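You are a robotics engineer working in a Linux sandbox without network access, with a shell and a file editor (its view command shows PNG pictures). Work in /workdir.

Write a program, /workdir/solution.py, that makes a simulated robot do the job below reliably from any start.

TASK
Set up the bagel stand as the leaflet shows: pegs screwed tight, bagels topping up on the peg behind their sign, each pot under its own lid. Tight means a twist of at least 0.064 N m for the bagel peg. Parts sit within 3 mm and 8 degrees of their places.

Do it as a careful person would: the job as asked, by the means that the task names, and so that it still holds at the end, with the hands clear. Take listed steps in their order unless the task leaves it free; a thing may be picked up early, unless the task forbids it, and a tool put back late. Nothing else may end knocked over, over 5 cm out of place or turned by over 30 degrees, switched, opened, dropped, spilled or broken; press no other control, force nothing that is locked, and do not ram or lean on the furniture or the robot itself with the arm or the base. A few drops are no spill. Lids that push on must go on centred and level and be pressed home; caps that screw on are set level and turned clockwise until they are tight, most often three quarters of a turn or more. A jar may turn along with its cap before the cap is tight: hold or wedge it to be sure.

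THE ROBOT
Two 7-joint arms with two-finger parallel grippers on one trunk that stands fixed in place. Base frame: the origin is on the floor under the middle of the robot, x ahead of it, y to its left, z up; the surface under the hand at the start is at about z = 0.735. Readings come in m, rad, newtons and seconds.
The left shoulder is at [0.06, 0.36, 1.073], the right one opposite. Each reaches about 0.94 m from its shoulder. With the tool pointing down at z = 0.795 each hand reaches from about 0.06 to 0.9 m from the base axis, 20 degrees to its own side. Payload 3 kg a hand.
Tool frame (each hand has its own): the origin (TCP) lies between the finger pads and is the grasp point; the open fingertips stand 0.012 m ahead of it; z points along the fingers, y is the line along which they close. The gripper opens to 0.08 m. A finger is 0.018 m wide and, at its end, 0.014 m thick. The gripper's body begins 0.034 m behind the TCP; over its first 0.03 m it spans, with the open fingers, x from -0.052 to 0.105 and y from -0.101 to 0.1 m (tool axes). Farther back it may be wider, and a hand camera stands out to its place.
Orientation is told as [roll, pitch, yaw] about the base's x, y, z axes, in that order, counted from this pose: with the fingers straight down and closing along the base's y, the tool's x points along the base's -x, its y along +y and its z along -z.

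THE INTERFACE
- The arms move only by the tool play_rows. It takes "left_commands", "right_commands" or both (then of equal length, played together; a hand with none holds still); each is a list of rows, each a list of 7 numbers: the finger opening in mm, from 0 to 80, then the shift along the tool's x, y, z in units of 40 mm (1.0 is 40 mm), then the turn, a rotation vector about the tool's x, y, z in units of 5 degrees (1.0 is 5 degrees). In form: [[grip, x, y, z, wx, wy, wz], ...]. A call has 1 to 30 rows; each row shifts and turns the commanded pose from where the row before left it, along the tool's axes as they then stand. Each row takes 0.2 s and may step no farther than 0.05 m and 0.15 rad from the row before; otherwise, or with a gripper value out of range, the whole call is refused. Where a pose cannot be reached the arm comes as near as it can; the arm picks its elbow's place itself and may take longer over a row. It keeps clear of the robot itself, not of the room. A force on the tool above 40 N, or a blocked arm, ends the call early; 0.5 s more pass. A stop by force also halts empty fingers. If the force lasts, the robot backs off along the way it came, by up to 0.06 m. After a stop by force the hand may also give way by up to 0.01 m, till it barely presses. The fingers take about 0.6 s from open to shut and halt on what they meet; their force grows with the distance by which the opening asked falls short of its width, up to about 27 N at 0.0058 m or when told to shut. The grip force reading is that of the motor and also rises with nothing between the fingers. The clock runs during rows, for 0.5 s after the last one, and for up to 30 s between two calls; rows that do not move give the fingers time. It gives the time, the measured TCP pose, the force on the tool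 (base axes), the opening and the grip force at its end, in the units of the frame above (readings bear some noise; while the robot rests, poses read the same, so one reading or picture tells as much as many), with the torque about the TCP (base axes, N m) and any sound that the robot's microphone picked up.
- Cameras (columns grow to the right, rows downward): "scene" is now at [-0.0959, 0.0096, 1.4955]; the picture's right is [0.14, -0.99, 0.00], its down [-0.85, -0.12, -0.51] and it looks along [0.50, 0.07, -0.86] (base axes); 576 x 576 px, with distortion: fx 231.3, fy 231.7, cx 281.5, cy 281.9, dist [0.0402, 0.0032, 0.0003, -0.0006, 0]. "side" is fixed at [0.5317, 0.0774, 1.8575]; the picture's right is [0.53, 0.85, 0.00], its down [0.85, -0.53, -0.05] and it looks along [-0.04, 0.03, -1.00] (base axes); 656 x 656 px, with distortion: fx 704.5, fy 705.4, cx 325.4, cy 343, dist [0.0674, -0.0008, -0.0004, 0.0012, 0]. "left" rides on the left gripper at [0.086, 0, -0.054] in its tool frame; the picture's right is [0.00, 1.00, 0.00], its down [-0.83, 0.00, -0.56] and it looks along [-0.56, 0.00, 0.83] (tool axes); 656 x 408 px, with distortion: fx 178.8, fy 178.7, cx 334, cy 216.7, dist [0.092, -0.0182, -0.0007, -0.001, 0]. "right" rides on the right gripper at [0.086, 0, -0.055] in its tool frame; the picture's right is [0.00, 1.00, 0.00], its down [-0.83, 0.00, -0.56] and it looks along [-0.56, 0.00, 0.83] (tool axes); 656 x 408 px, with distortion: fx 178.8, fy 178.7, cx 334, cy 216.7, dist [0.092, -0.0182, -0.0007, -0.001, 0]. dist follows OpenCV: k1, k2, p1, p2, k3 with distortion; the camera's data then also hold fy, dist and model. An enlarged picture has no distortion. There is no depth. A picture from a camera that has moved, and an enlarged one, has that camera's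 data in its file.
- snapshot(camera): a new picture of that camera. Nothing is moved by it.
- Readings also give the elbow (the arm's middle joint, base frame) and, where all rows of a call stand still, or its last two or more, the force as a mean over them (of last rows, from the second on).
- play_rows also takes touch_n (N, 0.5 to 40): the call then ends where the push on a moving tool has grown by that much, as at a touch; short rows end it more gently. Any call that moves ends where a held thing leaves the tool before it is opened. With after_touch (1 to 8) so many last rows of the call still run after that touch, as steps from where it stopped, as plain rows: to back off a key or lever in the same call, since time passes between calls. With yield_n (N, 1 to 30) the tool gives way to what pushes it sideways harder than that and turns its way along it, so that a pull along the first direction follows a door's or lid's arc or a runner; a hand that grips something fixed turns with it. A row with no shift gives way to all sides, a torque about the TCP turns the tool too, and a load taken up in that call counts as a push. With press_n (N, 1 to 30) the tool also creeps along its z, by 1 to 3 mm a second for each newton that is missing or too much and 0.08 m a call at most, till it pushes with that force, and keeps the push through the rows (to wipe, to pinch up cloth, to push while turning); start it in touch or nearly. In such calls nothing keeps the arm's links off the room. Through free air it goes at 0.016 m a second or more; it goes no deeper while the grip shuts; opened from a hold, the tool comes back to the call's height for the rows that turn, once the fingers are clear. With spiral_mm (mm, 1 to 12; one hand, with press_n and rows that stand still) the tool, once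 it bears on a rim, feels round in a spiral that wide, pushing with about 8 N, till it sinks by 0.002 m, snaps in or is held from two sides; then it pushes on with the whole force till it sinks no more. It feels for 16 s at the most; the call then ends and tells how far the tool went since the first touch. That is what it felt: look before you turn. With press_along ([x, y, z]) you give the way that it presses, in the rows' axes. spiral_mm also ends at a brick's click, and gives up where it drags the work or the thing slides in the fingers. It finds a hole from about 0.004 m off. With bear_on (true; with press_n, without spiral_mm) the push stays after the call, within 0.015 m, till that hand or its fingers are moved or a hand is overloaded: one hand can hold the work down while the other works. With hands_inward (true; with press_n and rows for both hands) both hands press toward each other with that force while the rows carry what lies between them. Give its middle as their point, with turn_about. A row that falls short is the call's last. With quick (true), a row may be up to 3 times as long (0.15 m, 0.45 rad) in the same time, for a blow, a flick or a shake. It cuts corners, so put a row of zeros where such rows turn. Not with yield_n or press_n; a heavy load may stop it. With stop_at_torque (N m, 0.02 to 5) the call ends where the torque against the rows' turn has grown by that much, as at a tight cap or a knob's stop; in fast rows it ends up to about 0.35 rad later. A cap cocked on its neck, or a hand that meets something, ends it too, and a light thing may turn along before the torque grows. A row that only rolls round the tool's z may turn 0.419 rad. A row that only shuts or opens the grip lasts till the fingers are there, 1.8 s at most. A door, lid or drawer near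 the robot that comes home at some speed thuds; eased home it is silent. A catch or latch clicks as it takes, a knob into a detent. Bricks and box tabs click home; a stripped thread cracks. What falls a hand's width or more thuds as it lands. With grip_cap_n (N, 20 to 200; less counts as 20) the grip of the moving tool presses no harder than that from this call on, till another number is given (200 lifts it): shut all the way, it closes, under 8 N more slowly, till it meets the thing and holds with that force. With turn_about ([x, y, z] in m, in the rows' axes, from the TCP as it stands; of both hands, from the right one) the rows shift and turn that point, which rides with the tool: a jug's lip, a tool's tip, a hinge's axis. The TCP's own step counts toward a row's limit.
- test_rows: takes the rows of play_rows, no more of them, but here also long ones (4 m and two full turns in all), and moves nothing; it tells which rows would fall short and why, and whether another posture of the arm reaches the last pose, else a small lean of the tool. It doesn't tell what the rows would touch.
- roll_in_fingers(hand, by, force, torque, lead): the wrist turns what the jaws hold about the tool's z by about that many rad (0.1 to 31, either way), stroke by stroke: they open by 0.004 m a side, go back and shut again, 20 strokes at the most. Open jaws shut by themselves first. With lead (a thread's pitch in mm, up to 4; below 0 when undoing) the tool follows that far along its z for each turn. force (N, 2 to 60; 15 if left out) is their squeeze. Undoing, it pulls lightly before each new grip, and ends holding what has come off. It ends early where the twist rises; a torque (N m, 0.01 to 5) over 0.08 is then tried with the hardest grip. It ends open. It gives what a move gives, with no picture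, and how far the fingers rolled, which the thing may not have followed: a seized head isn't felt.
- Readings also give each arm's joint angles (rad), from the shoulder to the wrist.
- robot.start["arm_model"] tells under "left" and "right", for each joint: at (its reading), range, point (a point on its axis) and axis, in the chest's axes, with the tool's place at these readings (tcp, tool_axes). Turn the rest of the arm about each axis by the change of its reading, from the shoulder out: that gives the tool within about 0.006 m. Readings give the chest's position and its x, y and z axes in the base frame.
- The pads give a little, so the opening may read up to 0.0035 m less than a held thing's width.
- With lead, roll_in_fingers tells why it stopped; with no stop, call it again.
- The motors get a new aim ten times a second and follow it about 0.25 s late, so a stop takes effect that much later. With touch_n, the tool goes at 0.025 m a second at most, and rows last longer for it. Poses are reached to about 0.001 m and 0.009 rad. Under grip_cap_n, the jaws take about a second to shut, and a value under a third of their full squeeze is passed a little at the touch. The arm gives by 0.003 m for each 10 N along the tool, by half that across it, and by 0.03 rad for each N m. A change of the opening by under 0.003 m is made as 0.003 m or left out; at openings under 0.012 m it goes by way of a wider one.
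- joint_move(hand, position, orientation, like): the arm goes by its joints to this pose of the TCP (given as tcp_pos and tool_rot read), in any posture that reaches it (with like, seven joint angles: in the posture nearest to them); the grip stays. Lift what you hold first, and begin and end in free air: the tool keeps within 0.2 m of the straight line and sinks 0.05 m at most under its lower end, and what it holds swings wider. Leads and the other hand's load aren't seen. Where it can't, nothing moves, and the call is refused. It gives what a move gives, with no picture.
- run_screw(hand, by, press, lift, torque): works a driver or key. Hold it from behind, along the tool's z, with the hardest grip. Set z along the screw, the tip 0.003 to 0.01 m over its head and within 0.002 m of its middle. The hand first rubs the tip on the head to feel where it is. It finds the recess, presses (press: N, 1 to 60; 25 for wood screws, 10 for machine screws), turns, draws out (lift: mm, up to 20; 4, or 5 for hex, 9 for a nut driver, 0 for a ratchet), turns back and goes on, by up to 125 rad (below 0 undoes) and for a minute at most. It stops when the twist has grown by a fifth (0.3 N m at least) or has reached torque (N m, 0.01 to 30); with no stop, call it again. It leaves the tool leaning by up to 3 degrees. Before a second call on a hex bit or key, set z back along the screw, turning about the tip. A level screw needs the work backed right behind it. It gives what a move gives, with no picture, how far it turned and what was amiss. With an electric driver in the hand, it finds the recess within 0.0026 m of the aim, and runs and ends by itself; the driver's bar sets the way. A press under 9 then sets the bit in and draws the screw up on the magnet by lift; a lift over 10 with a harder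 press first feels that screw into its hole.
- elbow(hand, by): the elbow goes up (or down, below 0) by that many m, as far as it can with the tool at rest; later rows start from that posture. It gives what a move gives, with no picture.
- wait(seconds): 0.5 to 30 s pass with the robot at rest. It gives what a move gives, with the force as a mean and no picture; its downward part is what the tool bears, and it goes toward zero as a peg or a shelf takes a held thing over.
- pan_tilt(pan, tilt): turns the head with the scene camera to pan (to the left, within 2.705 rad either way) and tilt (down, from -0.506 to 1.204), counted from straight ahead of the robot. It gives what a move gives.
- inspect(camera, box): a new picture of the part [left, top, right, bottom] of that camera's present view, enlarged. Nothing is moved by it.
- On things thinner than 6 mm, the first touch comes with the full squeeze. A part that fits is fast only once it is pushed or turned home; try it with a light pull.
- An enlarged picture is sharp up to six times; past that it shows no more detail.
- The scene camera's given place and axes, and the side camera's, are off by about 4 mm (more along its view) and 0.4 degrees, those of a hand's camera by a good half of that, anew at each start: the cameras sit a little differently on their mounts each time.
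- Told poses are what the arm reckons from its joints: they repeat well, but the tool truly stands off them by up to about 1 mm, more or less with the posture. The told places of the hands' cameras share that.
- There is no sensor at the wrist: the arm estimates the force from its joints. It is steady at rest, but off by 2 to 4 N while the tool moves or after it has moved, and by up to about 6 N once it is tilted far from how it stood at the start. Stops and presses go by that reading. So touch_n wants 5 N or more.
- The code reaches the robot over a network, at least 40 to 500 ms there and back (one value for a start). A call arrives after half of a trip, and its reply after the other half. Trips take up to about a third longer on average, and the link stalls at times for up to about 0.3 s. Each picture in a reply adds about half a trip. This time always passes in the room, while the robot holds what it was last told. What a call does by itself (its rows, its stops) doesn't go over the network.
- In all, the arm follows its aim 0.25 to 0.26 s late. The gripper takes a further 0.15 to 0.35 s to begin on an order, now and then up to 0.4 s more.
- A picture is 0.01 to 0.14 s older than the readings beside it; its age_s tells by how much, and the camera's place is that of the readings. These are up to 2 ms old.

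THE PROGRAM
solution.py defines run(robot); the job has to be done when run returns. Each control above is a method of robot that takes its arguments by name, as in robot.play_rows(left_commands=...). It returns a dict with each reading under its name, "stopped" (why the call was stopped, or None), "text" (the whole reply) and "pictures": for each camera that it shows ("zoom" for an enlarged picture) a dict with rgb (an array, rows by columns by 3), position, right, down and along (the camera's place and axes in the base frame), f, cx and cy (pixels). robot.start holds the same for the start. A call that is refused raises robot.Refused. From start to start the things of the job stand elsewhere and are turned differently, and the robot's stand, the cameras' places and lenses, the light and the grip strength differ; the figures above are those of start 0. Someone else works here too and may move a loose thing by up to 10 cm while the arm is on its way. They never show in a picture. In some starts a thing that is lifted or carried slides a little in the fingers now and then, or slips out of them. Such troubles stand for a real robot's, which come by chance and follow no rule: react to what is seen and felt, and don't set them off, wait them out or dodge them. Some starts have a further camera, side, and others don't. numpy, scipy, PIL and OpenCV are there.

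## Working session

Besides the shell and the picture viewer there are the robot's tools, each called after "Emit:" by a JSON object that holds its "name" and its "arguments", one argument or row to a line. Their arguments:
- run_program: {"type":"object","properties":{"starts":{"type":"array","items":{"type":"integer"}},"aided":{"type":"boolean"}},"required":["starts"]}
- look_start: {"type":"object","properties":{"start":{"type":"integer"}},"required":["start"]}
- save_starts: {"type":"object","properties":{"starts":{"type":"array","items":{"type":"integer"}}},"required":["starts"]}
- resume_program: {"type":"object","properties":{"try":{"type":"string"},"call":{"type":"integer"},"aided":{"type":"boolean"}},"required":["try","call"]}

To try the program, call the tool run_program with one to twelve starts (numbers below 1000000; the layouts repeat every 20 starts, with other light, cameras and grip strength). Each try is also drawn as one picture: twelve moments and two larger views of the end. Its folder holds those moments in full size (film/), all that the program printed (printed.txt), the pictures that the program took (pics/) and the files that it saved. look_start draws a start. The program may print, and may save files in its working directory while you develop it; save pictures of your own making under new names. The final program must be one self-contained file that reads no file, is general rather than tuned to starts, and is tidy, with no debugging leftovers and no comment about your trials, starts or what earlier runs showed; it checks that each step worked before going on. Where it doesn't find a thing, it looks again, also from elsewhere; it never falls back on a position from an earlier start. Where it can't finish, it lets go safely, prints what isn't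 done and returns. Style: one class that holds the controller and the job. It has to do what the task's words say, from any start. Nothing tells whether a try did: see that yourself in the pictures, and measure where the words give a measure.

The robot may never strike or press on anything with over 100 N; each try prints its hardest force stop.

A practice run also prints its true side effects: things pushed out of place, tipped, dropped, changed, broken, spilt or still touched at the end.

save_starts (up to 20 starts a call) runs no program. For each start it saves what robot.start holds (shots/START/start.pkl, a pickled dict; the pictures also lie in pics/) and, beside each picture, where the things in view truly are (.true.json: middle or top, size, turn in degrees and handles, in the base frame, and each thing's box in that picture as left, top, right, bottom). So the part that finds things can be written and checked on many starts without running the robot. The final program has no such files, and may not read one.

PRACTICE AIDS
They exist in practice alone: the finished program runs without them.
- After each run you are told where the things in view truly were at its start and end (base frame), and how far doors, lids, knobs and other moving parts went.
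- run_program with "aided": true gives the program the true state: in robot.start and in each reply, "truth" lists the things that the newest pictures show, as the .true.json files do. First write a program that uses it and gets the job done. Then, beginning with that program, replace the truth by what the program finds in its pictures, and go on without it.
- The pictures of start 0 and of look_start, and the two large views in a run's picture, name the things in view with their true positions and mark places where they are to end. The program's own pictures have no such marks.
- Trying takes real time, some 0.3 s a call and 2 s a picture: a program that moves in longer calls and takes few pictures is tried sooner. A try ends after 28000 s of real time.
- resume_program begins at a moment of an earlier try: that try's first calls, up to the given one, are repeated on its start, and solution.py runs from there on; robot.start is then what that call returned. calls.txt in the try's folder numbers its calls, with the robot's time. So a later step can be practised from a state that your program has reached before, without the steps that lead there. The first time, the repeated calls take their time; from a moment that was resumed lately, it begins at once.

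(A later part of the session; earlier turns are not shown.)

```bash
cd /workdir; sed -n 293,500p dev/job.py
```

```text
        for base in (self.tray, self.board):
            if base.pose is not None:
                over = (np.abs(apply(inverse(base.pose), points)) < base.shape.hull.max(0))[..., :2].all(-1)
                heights[over] = TABLE + base.shape.height
        return heights

    def spots(self, step, centre=None, radius=None):
        """A grid of points on the table: all over it, or round a centre."""
        low, high = (self.table.corners.min(0), self.table.corners.max(0)) if centre is None else (
            centre - radius, centre + radius)
        grid = table_grid(np.arange(low[0], high[0], step), np.arange(low[1], high[1], step))
        return grid[distance_to_pieces([self.table], grid) < 0]

    def match_colours(self, views, thing, tip, radius, step):
        """The view and the pose, tipped so far, in which a thing's colours match best, and that match."""
        spots = self.spots(step) if radius is None else self.spots(step, middle_of(thing), radius)
        if thing.kind not in FIXTURES:
            spots[:, 2] = self.support(spots)
        found = []
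        for view in views:
            seen = spots[in_picture(view, project(view, spots))]
            if len(seen):
                evidence = evidence_for(view, thing, self.things(thing))
                found.append((view, *best_match(view, thing, evidence, resting_turns(thing.kind, tip), seen, step)))
        return max(found, key=lambda entry: entry[2], default=(None, None, 0))

    def fitted(self, views, thing, pose, shift, turn, reach):
        """The share of a thing's edges that the pictures show near this pose, and the pose that fits them."""
        trial = new_thing(thing.kind, thing.colour, pose)
        others = [other for other in self.around(trial) if other is not thing]
        return fit_edges(views, trial, others, shift, turn, reach), trial.pose

    def locate(self, views, thing, radius=None):
        """Finds a thing by its colour and edges: within the radius of where it was, or anywhere on the table."""
        if thing.state != "standing":
            return self.locate_fallen(views, thing, radius)
        step = 20 * MM if thing.kind in FIXTURES else 6 * MM
        view, pose, match = self.match_colours(views, thing, 0, radius, step)
        if match < 0.1:
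            return False
        share, pose = max((self.fitted([view], thing, pose @ turn, [step, step, 0.3 * MM], [0, 0, 5 * DEG], step)
                           for turn in TURNS[::12 if thing.kind == "board" else 24]), key=lambda trial: trial[0])
        self.note("locate", thing.kind, thing.colour, float(match), float(share), pose[:3, 3])
        if share < (0.8 if match < (0.2 if thing.kind in FIXTURES else 0.3) else 0.45 if match < 0.6 else 0.25):
            return False
        thing.pose, thing.rough = pose, not view.fingers
        return True

    def locate_fallen(self, views, thing, radius):
        """Fits a thing in all the ways that it may have fallen, or, where that is known, as it lay before."""
        if thing.state == "askew":
            fits = [self.fitted(views, thing, thing.pose, [3 * MM, 3 * MM, 0.5 * MM], [DEG, DEG, 3 * DEG], 5 * MM)]
        else:
            poses = [self.match_colours(views, thing, tip, radius, 6 * MM)[1] for tip in TIPS[thing.kind]]
            fits = [self.fitted(views, thing, pose, [8 * MM] * 3, [15 * DEG] * 3, 12 * MM) for pose in poses if pose is not None]
            fits = [self.fitted(views, thing, pose, [4 * MM] * 3, [8 * DEG] * 3, 4 * MM) for _, pose in fits]
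        best = (0.8, None)
        for share, pose in fits:
            matches = np.array([match_of(view, new_thing(thing.kind, thing.colour, pose), self.things(thing)) for view in views])
            match = matches[:, 0] @ matches[:, 1] / (matches[:, 1].sum() + 0.1)
            self.note("fallen", thing.kind, thing.state, len(views), float(share), float(match), pose[:3, 3], float(np.arccos(np.clip(pose[2, 2], -1, 1)) / DEG))
            best = max(best, (share + match, pose), key=lambda entry: entry[0])
        if best[1] is not None:
            thing.pose = best[1]
        return best[1] is not None

    def examine(self, thing):
        """Looks from three sides at a thing that was dropped, and finds where and how it lies."""
        hand = min(SIDES, key=lambda hand: length(middle_of(thing) - SHOULDERS[hand]) - 0.1 * (hand == self.busy_hand))
        self.make_way_for(hand)
        views = []
        for turn in (45, -10, 100):
            views.append(self.look_from(hand, middle_of(thing), 0.14, SIDES[hand] * turn * DEG, 0.14 if views else 0.24))
            found = self.locate(views, thing, 0.15)
        if not found:
            thing.pose = None
            raise RuntimeError("it is not where it was")
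        toppings = [topping_of(view, thing, self.around(thing)) for view in views if thing.kind == "bagel"]
        lettering = sum(lettering_of(view, thing) for view in views if thing.kind == "sign")
        thing.flavour = max(filter(None, toppings), key=toppings.count, default=thing.flavour)
        if thing.flavour == "plain" or lettering < 0:
            thing.pose = thing.pose @ frame(DOWN, thing.shape.height * UP)
        floor = self.support(middle_of(thing)[None])[0]
        thing.state = "askew" if lie_of(thing)[1] > 6 * DEG or abs(foot_of(thing) - floor) > 3 * MM else "standing"
        self.note("examined", thing.kind, thing.state, toppings, float(lettering), middle_of(thing), float(lie_of(thing)[1] / DEG), float((foot_of(thing) - floor) / MM))
        if thing.state == "standing":
            thing.pose = upright(np.r_[thing.pose[:2, 3], floor], yaw_of(thing.pose))

    def find_table(self, view):
        """Notes the table's outline and where it is bare."""
        green = cv2.morphologyEx((likeness(view, "table") > 0.5).astype(np.uint8), cv2.MORPH_OPEN, np.ones((3, 3)))
        outlines = cv2.findContours(green, cv2.RETR_EXTERNAL, cv2.CHAIN_APPROX_SIMPLE)[0]
        if green.mean() < 0.01:
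            raise RuntimeError("the table is not to be seen")
        corners = cv2.approxPolyDP(cv2.convexHull(max(outlines, key=cv2.contourArea)), 2, True)[:, 0].astype(float)
        self.outline = view.table = on_level(view, corners, TABLE)
        self.table = convex(np.vstack([self.outline - UP, self.outline + UP]))
        spots = self.spots(15 * MM)
        self.bare = spots[sample(cv2.erode(green, np.ones((7, 7))), project(view, spots)[None])[0] > 0]

    def survey(self):
        """Finds the table and all that is on it with the head's camera, then the board with the hands' cameras."""
        self.surveyed = False
        for hand in SIDES:
            self.move(hand, [shifted(self.tool(hand), (REST[hand][2, 3] - self.tool(hand)[2, 3]) * UP)])
            self.rest(hand)
        wide = self.look("scene", np.array([0.6, 0.17, TABLE]), 0.75)
        self.find_table(wide)
        for thing in self.fixtures + self.loose():
            thing.pose, thing.state = None, "standing" if thing.state == "standing" else "dropped"
        for fixture in self.fixtures:
            self.locate([wide], fixture)
        if any(fixture.pose is None for fixture in self.fixtures):
            self.search(lambda: all(fixture.pose is not None for fixture in self.fixtures), 0.32)
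            for hand in SIDES:
                self.rest(hand)
        self.move_board(self.board.pose)
        views = [self.look("scene", np.array([0.58, y, TABLE]), 0.38) for y in (-0.13, 0.2, 0.52)]
        for part in self.loose():
            if part.pose is None and part.state == "standing":
                self.locate(views, part)
        for view in views:
            self.read_toppings(view)
        for hand in SIDES:
            self.calibrate(hand)
        self.surveyed = True

    def search(self, found, height):
        """Looks all over the table with the hands' cameras till something is found."""
        points = self.spots(0.2)
        if self.tray.pose is not None:
            points = np.vstack([middle_of(self.tray), points])
        for point in points:
            hand = "left" if point[1] > 0.1 else "right"
            self.make_way_for(hand)
            view = self.look_from(hand, point, height, SIDES[hand] * 45 * DEG, 1.3 * height)
            self.refresh(view)
            self.read_toppings(view)
            if found():
                return
        raise RuntimeError("it is nowhere to be seen")

    def look_from(self, hand, point, height, twist, radius):
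        """Takes the hand to a free pose above a point, with the wrist turned so, and looks at the point."""
        inward = unit((SHOULDERS[hand] - point) * [1, 1, 0])
        yaw = bearing(-inward) + twist - SIDES[hand] * 45 * DEG
        ahead = 0.675 * (height + 0.054) - 0.086
        tool = tool_pose(point + height * UP - ahead * np.array([np.cos(yaw), np.sin(yaw), 0]), yaw)
        pieces, points = hand_pieces(80 * MM), self.obstacles()
        for _ in range(25):
            if strain_of(hand, tool) < np.inf and clearance(hand, tool, pieces, points, TABLE) > 25 * MM:
                break
            tool = shifted(tool, 0.02 * inward * np.sign(length(posture_of(hand, tool).wrist) - 0.3))
        self.succeeds("looking", self.travel, hand, tool)
        return self.look(hand, point, radius)

    def calibrate(self, hand):
        """Looks at the board from three sides, which tells its pose and how the camera sits on the hand."""
        self.make_way_for(hand)
        views = [self.look_from(hand, middle_of(self.board), height, SIDES[hand] * turn * DEG, 0.26)
                 for turn, height in ((45, 0.17), (-10, 0.13), (100, 0.13))]
        self.learn_table_tone(hand, views)
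        fit_edges(views, self.board, self.around(self.board), [15 * MM, 15 * MM, 0], [0, 0, 2 * DEG], 18 * MM)
        for reach in (8 * MM, 2 * MM):
            share = fit_edges(views, self.board, self.around(self.board), [8 * MM, 8 * MM, 0.3 * MM],
                              [0, 0, 2 * DEG], reach, mount=[3 * MM] * 3 + [0.4 * DEG, 0.4 * DEG, 0])
        self.note("calibrated", hand, float(share))
        if share < 0.55:
            raise RuntimeError("the board is not as it seemed")
        self.cameras[hand].mount = inverse(views[0].tool) @ views[0].pose
        self.move_board(self.board.pose)

    def loose(self):
        return [part for part in self.parts if not part.placed and not (self.load and self.load.thing is part)]

    def refresh(self, view):
        """Brings the loose things in a hand's picture up to date."""
        strayed = [fixture for fixture in self.fixtures if fixture.pose is None]
        for thing in self.loose():
            if thing.pose is None:
                strayed.append(thing)
                continue
            match, sight = match_of(view, thing, self.things(thing))
            if sight > 0.6 and (thing.rough or match < 0.5) and not self.locate([view], thing, 0.02):
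                strayed.append(thing)
        for thing in strayed:
            self.locate([view], thing, None if thing.pose is None else 0.13)

    def read_toppings(self, view):
        for bagel in self.loose():
            if bagel.kind == "bagel" and bagel.pose is not None and bagel.state == "standing":
                bagel.flavour = topping_of(view, bagel, self.around(bagel)) or bagel.flavour

    def move_board(self, pose):
        """Notes a new pose of the board; what is set up on it goes along."""
        self.board.pose = upright(np.r_[pose[:2, 3], TABLE], yaw_of(pose))
        for step in self.steps:
            if step.thing:
                step.thing.pose = self.board.pose @ step.place

    def measure_board(self, view, near):
        """The board's pose as this picture shows it round a point."""
        trial = new_thing("board", "board", self.board.pose)
        share = fit_edges([view], trial, self.around(self.board), [2 * MM, 2 * MM, 0.7 * MM],
                          [0.1 * DEG, 0.1 * DEG, 0.6 * DEG], 3 * MM, near)
        self.note("board", float(share), (trial.pose[:3, 3] - self.board.pose[:3, 3]) / MM, (yaw_of(trial.pose) - yaw_of(self.board.pose)) / DEG)
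        if share < 0.55:
            self.surveyed = False
```

```bash
cd /workdir; sed -n 500,686p dev/job.py
```

```text
            self.surveyed = False
            raise RuntimeError("the board is not where it was")
        self.move_board(trial.pose)
        return trial.pose

    def measure_load(self, view):
        """Finds how the held thing sits in the fingers, where it may have slid or swung; False if that fails."""
        load, thing, others = self.load, self.load.thing, self.around(self.load.thing)
        if len(visible_edges(view, thing, others)[0]) < 0.75 * len(visible_edges(view, thing, [])[0]):
            self.note("load hidden")
            return True
        starts = [view.tool @ inverse(load.grasp)]
        evidence, best = evidence_for(view, thing, self.things(thing)), 0
        soft = thing.kind == "bagel"
        for pitch in [0] if soft else np.arange(-40, 41, 5) * DEG:
            pose = view.tool @ frame(spin([0, pitch, 0])) @ inverse(load.grasp)
            slides = np.array([(x, 0, z) for x in range(-12, 13, 3) for z in range(-9, 25, 3)]) * MM
            origins = pose[:3, 3] + slides @ view.tool[:3, :3].T * [1, 1, not soft]
            totals = agreement(view, thing.shape, evidence, pose[:3, :3], origins)[0]
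            if totals.max() > best:
                best, starts[1:] = totals.max(), [frame(pose[:3, :3], origins[totals.argmax()])]
        trials = []
        for start, doubt in zip(starts, (0.4 * MM, 2 * MM)):
            thing.pose = start
            for reach in (5 * MM, 2 * MM):
                share = fit_edges([view], thing, others, [doubt, doubt, 0.2 * MM if soft else 2 * MM],
                                  [0 if soft else 2 * DEG] * 3, reach, pivot=view.tool[:3, 3])
            trials.append((share - 0.1 * len(trials), thing.pose))
        share, pose = max(trials, key=lambda trial: trial[0])
        thing.pose = pose
        self.note("load", *[float(t[0]) for t in trials], float(match_of(view, thing, self.things(thing))[0]), (inverse(view.tool) @ pose @ load.taken)[:3, 3] / MM, spin_of((inverse(view.tool) @ pose @ load.taken)[:3, :3]) / DEG)
        if share > 0.45:
            load.grasp = inverse(pose) @ view.tool
        thing.pose = view.tool @ inverse(load.grasp)
        return share > 0.45 or soft

    # ------------------------------------------------------------ planning

    def obstacles(self, *but):
        held = [self.load.thing] if self.load else []
        points = np.vstack([np.zeros((0, 3))] + [apply(thing.pose, thing.shape.cloud)
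                                                 for thing in self.things(self.tray, *held, *but)])
        return points[points[:, 2] > TABLE + 5 * MM]

    def site(self, thing, pose, any_turn=False):
        """A pose of a thing: all the poses that are as good, and what the hand has to keep clear of there."""
        middle = apply(pose, thing.shape.height / 2 * UP)
        every = 1 if any_turn else 24 if abs(pose[2, 2]) < 0.99 else 12 if thing.kind == "sign" else 1
        floor = self.support(middle[None])[0]
        under = [other for other in self.parts if other.placed and length(other.pose[:2, 3] - middle[:2]) < 10 * MM]
        points = self.obstacles(thing, *under)
        return Record(pose=pose, poses=upright(middle) @ TURNS[::every] @ shifted(pose, -middle), floor=floor,
                      points=points[(length(points[:, :2] - middle[:2]) < 0.33) & (points[:, 2] > floor + MM)])

    def best_tool(self, hand, site, grasp, opening):
        """The merit (zero at best) and the pose of the tool that holds a thing at a site with the most room."""
        tools = site.poses @ grasp
        costs = (np.maximum(strain_of(hand, tools), strain_of(hand, frame(origin=0.08 * UP) @ tools))
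                 + abs(twist_of(hand, tools) - twist_of(hand, self.tool(hand))) / 1.5 + (1 + tools[:, 2, 2]) * 25)
        costs[floor_room(hand, tools, site.floor) < 1.5 * MM] = np.inf
        pieces, best = hand_pieces(opening), (-np.inf, None)
        for cost, tool in zip(np.sort(costs), tools[np.argsort(costs)]):
            if -cost > best[0] and not any(hand == other and np.allclose(tool[:2], pose[:2], atol=0.02)
                                           for other, pose in self.shunned):
                room = clearance(hand, tool, pieces, site.points, site.floor)
                eye = apply(tool, self.cameras[hand].mount[:3, 3]) + 15 * MM * UP
                merit = -cost - 15 * max(1 - room / ROOMY, 0) ** 2 - 5 * (not in_sight(eye, site.pose[:3, 3], site.points))
                if room > 1.5 * MM and merit > best[0]:
                    best = (merit, tool)
        return best

    def holds(self, thing, site, room, tilts=TILTS):
        """For each hand and grasp that can be used at a site: its merit, its tool pose and the thing's width."""
        found = {}
        for hand in SIDES:
            for tilt in tilts:
                for index, (grasp, width) in enumerate(grasps_of(thing, tilt * DEG)):
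                    merit, tool = self.best_tool(hand, site, grasp, width + 2 * room)
                    if tool is not None:
                        found[hand, tilt, index] = Record(merit=merit - index / 4, hand=hand, tool=tool, width=width)
        return found

    def best_transfer(self, picks, puts):
        plans = [Record(merit=pick.merit + puts[key].merit - (pick.hand != self.busy_hand), pick=pick, put=puts[key])
                 for key, pick in picks.items() if key in puts]
        return max(plans, key=lambda plan: plan.merit, default=Record(merit=-np.inf))

    def free_spots(self, thing, towards, shoulders):
        """Bare places on the table in reach of these shoulders, those with room on the way to a point first."""
        spots = self.spots(25 * MM)
        spots = spots[(distance_to_pieces([self.table], spots) < -50 * MM)
                      & np.all([length((spots - shoulder)[:, :2]) < 0.77 for shoulder in shoulders], axis=0)]
        points = np.vstack([self.obstacles(thing), apply(self.tray.pose, self.tray.shape.cloud)])
        room = cKDTree(points[:, :2]).query(spots[:, :2])[0]
        spots, room = spots[room > 45 * MM], room[room > 45 * MM]
        detour = length(spots - middle_of(thing)) + length(spots - towards) / 2
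        return spots[np.argsort(detour - 6 * np.minimum(room, 0.08))]

    def ways_up(self, thing):
        """The holds with which a thing that lies askew can be stood up, or tipped over, on a bare place."""
        (hinge, tip), (most, drop) = lie_of(thing), RIGHTING[thing.kind][2:]
        turn = spin(-min(tip, most * DEG) * hinge) @ thing.pose[:3, :3]
        puts = {}
        for shoulder in SHOULDERS.values():
            for spot in self.free_spots(thing, shoulder, [shoulder])[:42:7]:
                pose = laid(thing.shape, turn, spot + drop * MM * (tip > most * DEG) * UP)
                for key, put in self.holds(thing, self.site(thing, pose, True), 8 * MM).items():
                    puts[key] = max(put, puts.get(key, put), key=lambda hold: hold.merit)
        return puts

    def plan(self, thing, step):
        """How to bring a thing to its place, or to stand it up: at once, or by way of a spot from where that can be done."""
        picks = self.holds(thing, self.site(thing, thing.pose), 8 * MM)
        goal, fall = self.board.pose @ step.place, 0
        if thing.state == "askew":
            puts, leeway = self.ways_up(thing), 26
            turns = TURNS[::2 if abs(thing.pose[2, 2]) < 0.99 else 24, :3, :3] @ thing.pose[:3, :3]
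        else:
            puts, leeway = self.holds(thing, self.site(thing, goal), 4 * MM, step.tilts), 10
            turns = resting_turns(thing.kind)[::2]
            if not puts and step.fall:
                puts, fall = self.holds(thing, self.site(thing, shifted(goal, step.fall * UP)), 4 * MM), step.fall
        best, enough = self.best_transfer(picks, puts), max((put.merit for put in puts.values()), default=-np.inf) - leeway
        best.via = None
        for spot in self.free_spots(thing, goal[:3, 3], SHOULDERS.values())[:24:3] if best.merit < enough and picks else ():
            for turn in turns:
                site = self.site(thing, laid(thing.shape, turn, spot))
                halts = self.holds(thing, site, 8 * MM)
                plan = self.best_transfer(picks, halts)
                plan.merit += self.best_transfer(halts, puts).merit - 3
                if plan.merit > best.merit:
                    best, plan.via = plan, site.pose
            if best.merit > enough:
                break
        best.thing, best.fall = thing, fall
        return best

    # ------------------------------------------------------------ handling

    def choose(self, things, step):
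        """The best plan for one of these things that the arm can follow."""
        for _ in range(8):
            plan = max((self.plan(thing, step) for thing in things), key=lambda plan: plan.merit)
            if plan.merit == -np.inf:
                break
            self.make_way_for(plan.pick.hand)
            if self.reaches(plan.pick.hand, plan.pick.tool) and self.reaches(plan.put.hand, plan.put.tool):
                return plan
        raise RuntimeError("no hand can bring it to its place")

    def fetch(self, step):
        """Takes up a thing for this step; returns the plan for it."""
        for thing in self.candidates(step):
            if thing.state == "dropped":
                self.examine(thing)
        self.unwind(self.busy_hand)
        plan = self.choose(self.candidates(step), step)
        thing = plan.thing
        for _ in range(5):
            hand, tool = plan.pick.hand, plan.pick.tool
            self.note("plan", hand, float(plan.merit), "via", None if plan.via is None else plan.via[:2, 3], "pick", tool[:3, 3], twist_of(hand, tool) / DEG, np.arcsin(-tool[2, 0]) / DEG,
                      "put", plan.put.tool[:3, 3], twist_of(hand, plan.put.tool) / DEG)
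            self.opening[hand] = plan.pick.width + 16 * MM
            clear = top_of(thing) + 14 * MM - tool[2, 3]
            self.travel(hand, shifted(tool, (clear + 55 * MM) * UP))
            view = self.look(hand, middle_of(thing), 0.18)
            self.refresh(view)
            if not (self.locate([view], thing, 0.012) or self.locate([view], thing, 0.13)):
                thing.state = "dropped"
                raise RuntimeError("it is not where it was")
            self.read_toppings(view)
            if thing.state == "standing" and step.label not in (thing.colour, thing.flavour):
                thing.state = "dropped" if thing.flavour == "plain" else "standing"
                raise RuntimeError("that one has another topping")
            plan = self.choose([thing], step)
            if plan.pick.hand == hand and is_close(plan.pick.tool, tool, 15 * MM, 20 * DEG) and self.take(plan, clear):
                return plan
        raise RuntimeError("it could not be taken")

    def take(self, plan, clear):
        """From above a thing: looks once more from close by, then goes down, grips it and lifts it."""
        hand, thing, tool = plan.pick.hand, plan.thing, plan.pick.tool
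        grip = apply(inverse(thing.pose), tool[:3, 3])
        self.opening[hand] = plan.pick.width + 16 * MM
        self.move_freely(hand, [shifted(tool, (clear + 6 * MM) * UP)])
        seen = self.locate([self.look(hand, middle_of(thing), 0.085)], thing, 0.006)
        if not seen or length(apply(thing.pose, grip) - tool[:3, 3]) > 5 * MM:
```

```bash
cd /workdir; cat dev/geo.py dev/arm.py dev/dbg.py
```

```text
"""Sets up the bagel stand: pegs, bagels, signs, pots and lids, in the leaflet's order."""
from functools import lru_cache
from types import SimpleNamespace as Record

import cv2
import numpy as np
from scipy.spatial import ConvexHull, cKDTree
from scipy.spatial.transform import Rotation

MM = 0.001
DEG = np.pi / 180
UP = np.array([0.0, 0.0, 1.0])
DOWN = np.diag([-1.0, 1.0, -1.0])  # the tool's axes at zero roll, pitch and yaw
TABLE = 0.735


# ---------------------------------------------------------------- poses

def spin(vector):
    return Rotation.from_rotvec(vector).as_matrix()


def spin_of(matrix):
    return Rotation.from_matrix(matrix).as_rotvec()


def frame(turn=np.eye(3), origin=(0, 0, 0)):
    pose = np.eye(4)
    pose[:3, :3], pose[:3, 3] = turn, origin
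    return pose


def inverse(pose):
    return frame(pose[:3, :3].T, -pose[:3, :3].T @ pose[:3, 3])


def apply(pose, points):
    return np.asarray(points) @ pose[:3, :3].T + pose[:3, 3]


def shifted(pose, by):
    return frame(pose[:3, :3], pose[:3, 3] + by)


def upright(origin, yaw=0.0):
    return frame(spin(yaw * UP), origin)


def tool_pose(origin, yaw, tilt=0.0):
    """Fingers down, closing along a level line; a tilt above zero lifts the camera's side."""
    return frame(spin(yaw * UP) @ DOWN @ spin([0, tilt, 0]), origin)


def yaw_of(pose):
    return np.arctan2(-pose[0, 1], pose[1, 1])


def wrap(angle):
    return (angle + np.pi) % (2 * np.pi) - np.pi


def length(vectors):
    return np.linalg.norm(vectors, axis=-1)


def dot(a, b):
    return (a * b).sum(-1)


def unit(vectors):
    return vectors / np.maximum(length(vectors), 1e-12)[..., None]


# ---------------------------------------------------------------- shapes of the things

def make_shape(profile, colours, core=None, grain=3.0):
    """A body whose profile (mm) is swept round the z axis, or round a flat rectangle of half sides core."""
    points, paints = [np.array(profile[0], float)], []
    for index, (a, b) in enumerate(zip(profile, profile[1:])):
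        count = int(np.ceil(length(np.subtract(b, a)) / grain))
        points += list(np.linspace(a, b, count + 1)[1:])
        paints += [colours.get(index, 0)] * count
    radius, height = np.array(points).T
    if core is None:
        angle = np.arange(48) * np.pi / 24
        outline = radius[:, None, None] * np.stack([np.cos(angle), np.sin(angle)], -1)
    else:
        corners = np.array([[1, -1], [1, 1], [-1, 1], [-1, -1], [1, -1]], float)
        sides = 2 * (np.array(core) + radius.max())
        ring = np.vstack([np.linspace(corners[i], corners[i + 1], int(sides[(i + 1) % 2] / grain) + 1,
                                      endpoint=False) for i in range(4)])
        outline = (radius[:, None, None] + core) * ring
    rings = np.dstack([outline, np.broadcast_to(height[:, None], outline.shape[:2])]) * MM
    ahead = np.roll(rings, -1, 1)
    areas = np.cross(ahead[1:] - rings[:-1], rings[1:] - ahead[:-1]) / 2
    number = np.arange(areas[..., 0].size).reshape(areas.shape[:2])
    starts = np.vstack([rings[1:-1].reshape(-1, 3), rings[:-1].reshape(-1, 3)])
    ends = np.vstack([ahead[1:-1].reshape(-1, 3), rings[1:].reshape(-1, 3)])
    pairs = np.vstack([np.stack([number[:-1], number[1:]], -1).reshape(-1, 2),
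                       np.stack([np.roll(number, 1, 1), number], -1).reshape(-1, 2)])
    normals = unit(areas.reshape(-1, 3))
    raster = np.zeros((int(height.max() * 4) + 80, int(radius.max() * 4) + 40), np.uint8)
    cv2.fillPoly(raster, [np.round(np.array(profile) * 4 + [0, 40]).astype(np.int32)], 1)
    field = cv2.distanceTransform(1 - raster, cv2.DIST_L2, 5) - cv2.distanceTransform(raster, cv2.DIST_L2, 5)
    vertices = rings.reshape(-1, 3)
    spread = np.unique(np.round(vertices / (max(grain, 4) * MM)), axis=0, return_index=True)[1]
    sizes = length(areas).ravel()
    chunks = [rings[radius > radius.max() / 2].reshape(-1, 3), rings[radius <= radius.max() / 2].reshape(-1, 3)]
    return Record(core=core, height=height.max() * MM, field=field * MM / 4,
                  cloud=vertices[spread], hull=vertices[ConvexHull(vertices).vertices],
                  chunks=[chunk[ConvexHull(chunk).vertices] for chunk in chunks],
                  faces=(rings[:-1] + rings[1:] + ahead[:-1] + ahead[1:]).reshape(-1, 3) / 4,
                  normals=normals, paints=np.repeat(paints, rings.shape[1]),
                  spots=np.searchsorted(np.cumsum(sizes), sizes.sum() * (np.arange(409) + 0.5) / 409),
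                  edges=(starts + ends) / 2, runs=unit(ends - starts), pairs=pairs,
                  sharp=(normals[pairs[:, 0]] * normals[pairs[:, 1]]).sum(1) < 0.3)


def distance_to(thing, points):
    """Signed distance from points to a thing's surface; true up to 10 mm."""
    shape, local = thing.shape, apply(inverse(thing.pose), points) / MM
    if shape.core is None:
        radius = np.hypot(local[..., 0], local[..., 1])
    else:
        radius = (np.abs(local[..., :2]) - shape.core).max(-1)
    rows = np.clip(local[..., 2] * 4 + 40.5, 0, shape.field.shape[0] - 1).astype(int)
    columns = np.clip(radius * 4 + 0.5, 0, shape.field.shape[1] - 1).astype(int)
    return shape.field[rows, columns]


def make_slab(half_x, half_y, height, bevel, grain, feet=0):
    r = half_y
    profile = [(0, feet), (r - bevel, feet), (r, feet + bevel), (r, height - bevel), (r - bevel, height), (0, height)]
    return make_shape(profile, {}, (half_x - half_y, 0), grain)


SHAPES = {
    "peg": make_shape([(0, 0), (20, 0), (20, 11.7), (18.7, 13), (6.5, 13), (6.5, 91), (3.5, 95), (0, 95)], {}),
    "bagel": make_shape([(19.4 + 10.3 * np.sin(a) * (1 + np.cos(a) ** 2 / 12), 10 - 10 * np.cos(a) * (1 + np.sin(a) ** 2 / 12))
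                         for a in np.arange(26) * np.pi / 12], {}),
    "sign": make_slab(25, 5, 34, 0.5, 2),
    "pot": make_shape([(0, 0), (22.5, 0), (24, 1.5), (24, 33), (23, 34), (20.5, 34), (20.5, 22), (0, 22)],
                      {5: 2, 6: 1}),
    "lid": make_shape([(0, 0), (18, 0), (20, 4), (20, 6), (25, 6), (25, 9), (15, 11.5), (6.5, 12), (7.5, 24),
                       (5, 27), (0, 27)], {}),
    "board": make_slab(150, 100, 25, 0.3, 6, feet=3),
    "tray": make_slab(130, 130, 7, 0.5, 8),
    "leaflet": make_slab(212, 150, 2, 0.2, 10),
}


# ---------------------------------------------------------------- the arms

SIDES = {"left": 1, "right": -1}
SHOULDERS = {hand: np.array([0.06, 0.36 * side, 1.073]) for hand, side in SIDES.items()}
REST = {"left": tool_pose([0.3, 0.68, 1.15], 0), "right": tool_pose([0.3, -0.58, 1.15], 0)}
UPPER_ARM, FOREARM = 0.3266, 0.3928  # from joint to joint


def bearing(offset):
    return np.arctan2(offset[..., 1], offset[..., 0])


def corner(a, b, opposite):
    return np.arccos(np.clip((a ** 2 + b ** 2 - opposite ** 2) / (2 * a * b), -1, 1))


def posture_of(hand, tools):
    """The arm that holds the tool so with its elbow on top: its joints' angles, its wrist (from the shoulder),
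    and the hand's twist from the middle of the last joint's range."""
    side, across, axis = SIDES[hand], tools[..., :3, 1], tools[..., :3, 2]
    forearm = flange = tools[..., :3, 3] - 0.207 * axis - SHOULDERS[hand]
    for _ in range(6):
        outward = unit(forearm - dot(forearm, axis)[..., None] * axis)
        outward *= np.sign(dot(outward, flange))[..., None]
        wrist = flange - 0.088 * outward
        span, radial = length(wrist), unit(wrist * [1, 1, 0])
        upper = np.arccos(wrist[..., 2] / span) - corner(UPPER_ARM, span, FOREARM) - 0.255
        lower = np.arccos(wrist[..., 2] / span) + corner(FOREARM, span, UPPER_ARM) + 0.212
        forearm = np.sin(lower)[..., None] * radial + np.cos(lower)[..., None] * UP
    hinge, level = np.cross(outward, axis), np.cross(UP, radial)
    twist = wrap(np.arctan2(-dot(across, outward), dot(across, hinge)) + side * 45 * DEG)
    angles = [-side * bearing(wrist), upper, 0.0, lower - upper,
              -side * np.arctan2(dot(np.cross(level, hinge), forearm), dot(level, hinge)),
              np.arctan2(dot(forearm, outward), dot(forearm, axis)), side * twist - 45 * DEG]
    return Record(angles=angles, wrist=wrist, twist=twist)


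def twist_of(hand, tools):
    return posture_of(hand, tools).twist


def strain_of(hand, tools):
    """How near to its limits the arm is in these poses: zero at ease, infinite beyond them."""
    arm = posture_of(hand, tools)
    span, (skew, bend) = length(arm.wrist), arm.angles[4:6]
    strain = (np.maximum(span - 0.685, 0) / 0.01 + (arm.twist / 2.4) ** 8 + (skew / 1.2) ** 4
              + 10 * np.maximum(0.5 - bend, 0) * length(tools[..., :2, 2]))
    return np.where((length(arm.wrist[..., :2]) > 0.19) & (span < 0.713) & (abs(arm.twist) < 152 * DEG) & (bend > -0.5),
                    strain, np.inf)


def swing(hand, start, goal):
    """Poses from start to goal, a row apart, that go round the shoulder and keep the wrist in its range."""
    ends = [pose[:3, 3] - SHOULDERS[hand] for pose in (start, goal)]
    arms = [posture_of(hand, pose) for pose in (start, goal)]
    polar = np.array([(length(end[:2]), bearing(end), end[2]) for end in ends])
    turn = np.diff([arm.twist + bearing(arm.wrist) for arm in arms])[0]
    rest = spin_of(start[:3, :3].T @ spin(-turn * UP) @ goal[:3, :3])
    way = length((polar[1] - polar[0]) * [1, polar[:, 0].max(), 1])
    spans = [0.42, 0.66] + [length(arm.wrist) for arm in arms]
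    path = []
    for share in np.linspace(0, 1, int(max(way / 0.04, np.hypot(turn, length(rest)) / 0.13)) + 2):
        radius, angle, height = polar[0] + share * (polar[1] - polar[0])
        outward = np.array([np.cos(angle), np.sin(angle), 0])
        pose = frame(spin(share * turn * UP) @ start[:3, :3] @ spin(share * rest),
                     SHOULDERS[hand] + radius * outward + height * UP)
        span = length(posture_of(hand, pose).wrist)
        path.append(shifted(pose, (np.clip(span, min(spans), max(spans)) - span) * outward))
    return path


def make_rows(start, poses, opening, pace=0.048, turn_pace=0.145):
    rows = []
    for goal in poses:
        turn, way = spin_of(start[:3, :3].T @ goal[:3, :3]), goal[:3, 3] - start[:3, 3]
        count = int(max(length(way) / pace, length(turn) / turn_pace)) + 1
        for index in range(count):
            shift = way @ start[:3, :3] @ spin(turn * index / count) / count
            rows.append(np.r_[opening / MM, shift / 0.04, turn / count / (5 * DEG)].tolist())
        start = goal
    return rows


def floor_room(hand, tools, floor):
    """How far the hand's body and its wrist stay above the floor in these poses."""
    body = np.vstack([piece.corners for piece in hand_pieces(0)[6:]])
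    wrist = SHOULDERS[hand] + posture_of(hand, tools).wrist
    return np.minimum(tools[..., 2, 3] + (tools[..., 2, :3] @ body.T).min(-1), wrist[..., 2] - 0.075) - floor


def clearance(hand, tool, pieces, points, floor):
    """The least distance, up to 30 mm, of the hand and its wrist from these points and from the floor."""
    local = apply(inverse(tool), points)
    close = local[(np.abs(local[:, :2] - [0.025, 0]) < [0.115, 0.135]).all(1) & (local[:, 2] < 0.13)]
    return min(distance_to_pieces(pieces, close).min(initial=0.03), floor_room(hand, tool, floor),
               length(points - SHOULDERS[hand] - posture_of(hand, tool).wrist).min(initial=1) - 0.075)


def in_sight(eye, target, points):
    """Whether the line of sight passes all these points with room to spare."""
    along = np.clip((points - eye) @ (target - eye) / length(target - eye) ** 2, 0, 0.8)
    return length(points - eye - along[:, None] * (target - eye)).min(initial=1) > 12 * MM


import pickle as _pk, time as _tm, traceback as _tb
np.set_printoptions(precision=2, suppress=True)
class _P(_pk.Pickler):
    def persistent_id(self, o):
        for k, s in SHAPES.items():
            if o is s: return k
class _U(_pk.Unpickler):
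    def persistent_load(self, k): return SHAPES[k]
def _fmt(x):
    if isinstance(x, np.ndarray): return "[" + " ".join("%.4g" % round(float(v), 4 if np.abs(x).max() < 1.2 else 1) for v in x.ravel()) + "]"
    return "%.3g" % x if isinstance(x, float) else x
class Debug(BagelStand):
    n = 0
    def __init__(self, robot, resume=None):
        if resume:
            self.__dict__ = _U(open("/workdir/runs/" + resume, "rb")).load()
            self.robot, self.state = robot, robot.start
        else:
            super().__init__(robot)
        self.f = open("log.txt", "w"); self.looks = {}
    def log(self, *a):
        print(self.n, "t=%.0f" % self.state.get("time", 0), *[_fmt(x) for x in a], file=self.f, flush=True)
    note = log
    def call(self, control, **k):
        self.n += 1
        r = super().call(control, **k)
        if r.get("stopped") or r.get("sound"): self.log(control, "STOPPED", str(r.get("stopped"))[:90], r.get("sound") or "")
        self.reply = r
        return r
    def look(self, name, point, radius):
        v = super().look(name, point, radius)
        self.looks[self.n] = dict(name=name, pose=v.pose, tool=v.tool, width=self.state.get(name + "_gripper_width"), table=self.cameras[name].table,
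            things=[(t.kind, t.colour, t.flavour, t.placed, None if t.pose is None else t.pose.copy()) for t in (self.leaflet, self.board, self.tray, *self.parts)], truth=self.reply.get("truth"))
        if len(self.looks) % 10 == 0: self.dump()
        return v
    def keep(self):
        _P(open("state_%d.pkl" % self.n, "wb")).dump({k: v for k, v in self.__dict__.items() if k not in ("robot", "state", "f", "looks", "reply")})
    def do_step(self, step):
        self.log("STEP", [s is step for s in self.steps].index(True), step.name); self.keep()
        return super().do_step(step)
    def report(self, text):
        self.log("REPORT", text)
        if "not done" in text or "set up" in text: print(text[:200])
        self.reports = getattr(self, "reports", 0) + 1
        if self.reports > 12: raise KeyError("too many troubles")
    def dump(self):
        _pk.dump(dict(looks=self.looks, table=None if self.table is None else self.table.corners, bare=self.bare, mounts={k: c.mount for k, c in self.cameras.items()}, tones={k: c.table for k, c in self.cameras.items()},
            things=[(t.kind, t.colour, t.flavour, t.placed, t.pose) for t in (self.leaflet, self.board, self.tray, *self.parts)], truth=self.robot.start.get("truth")), open("looks.pkl", "wb"))
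```

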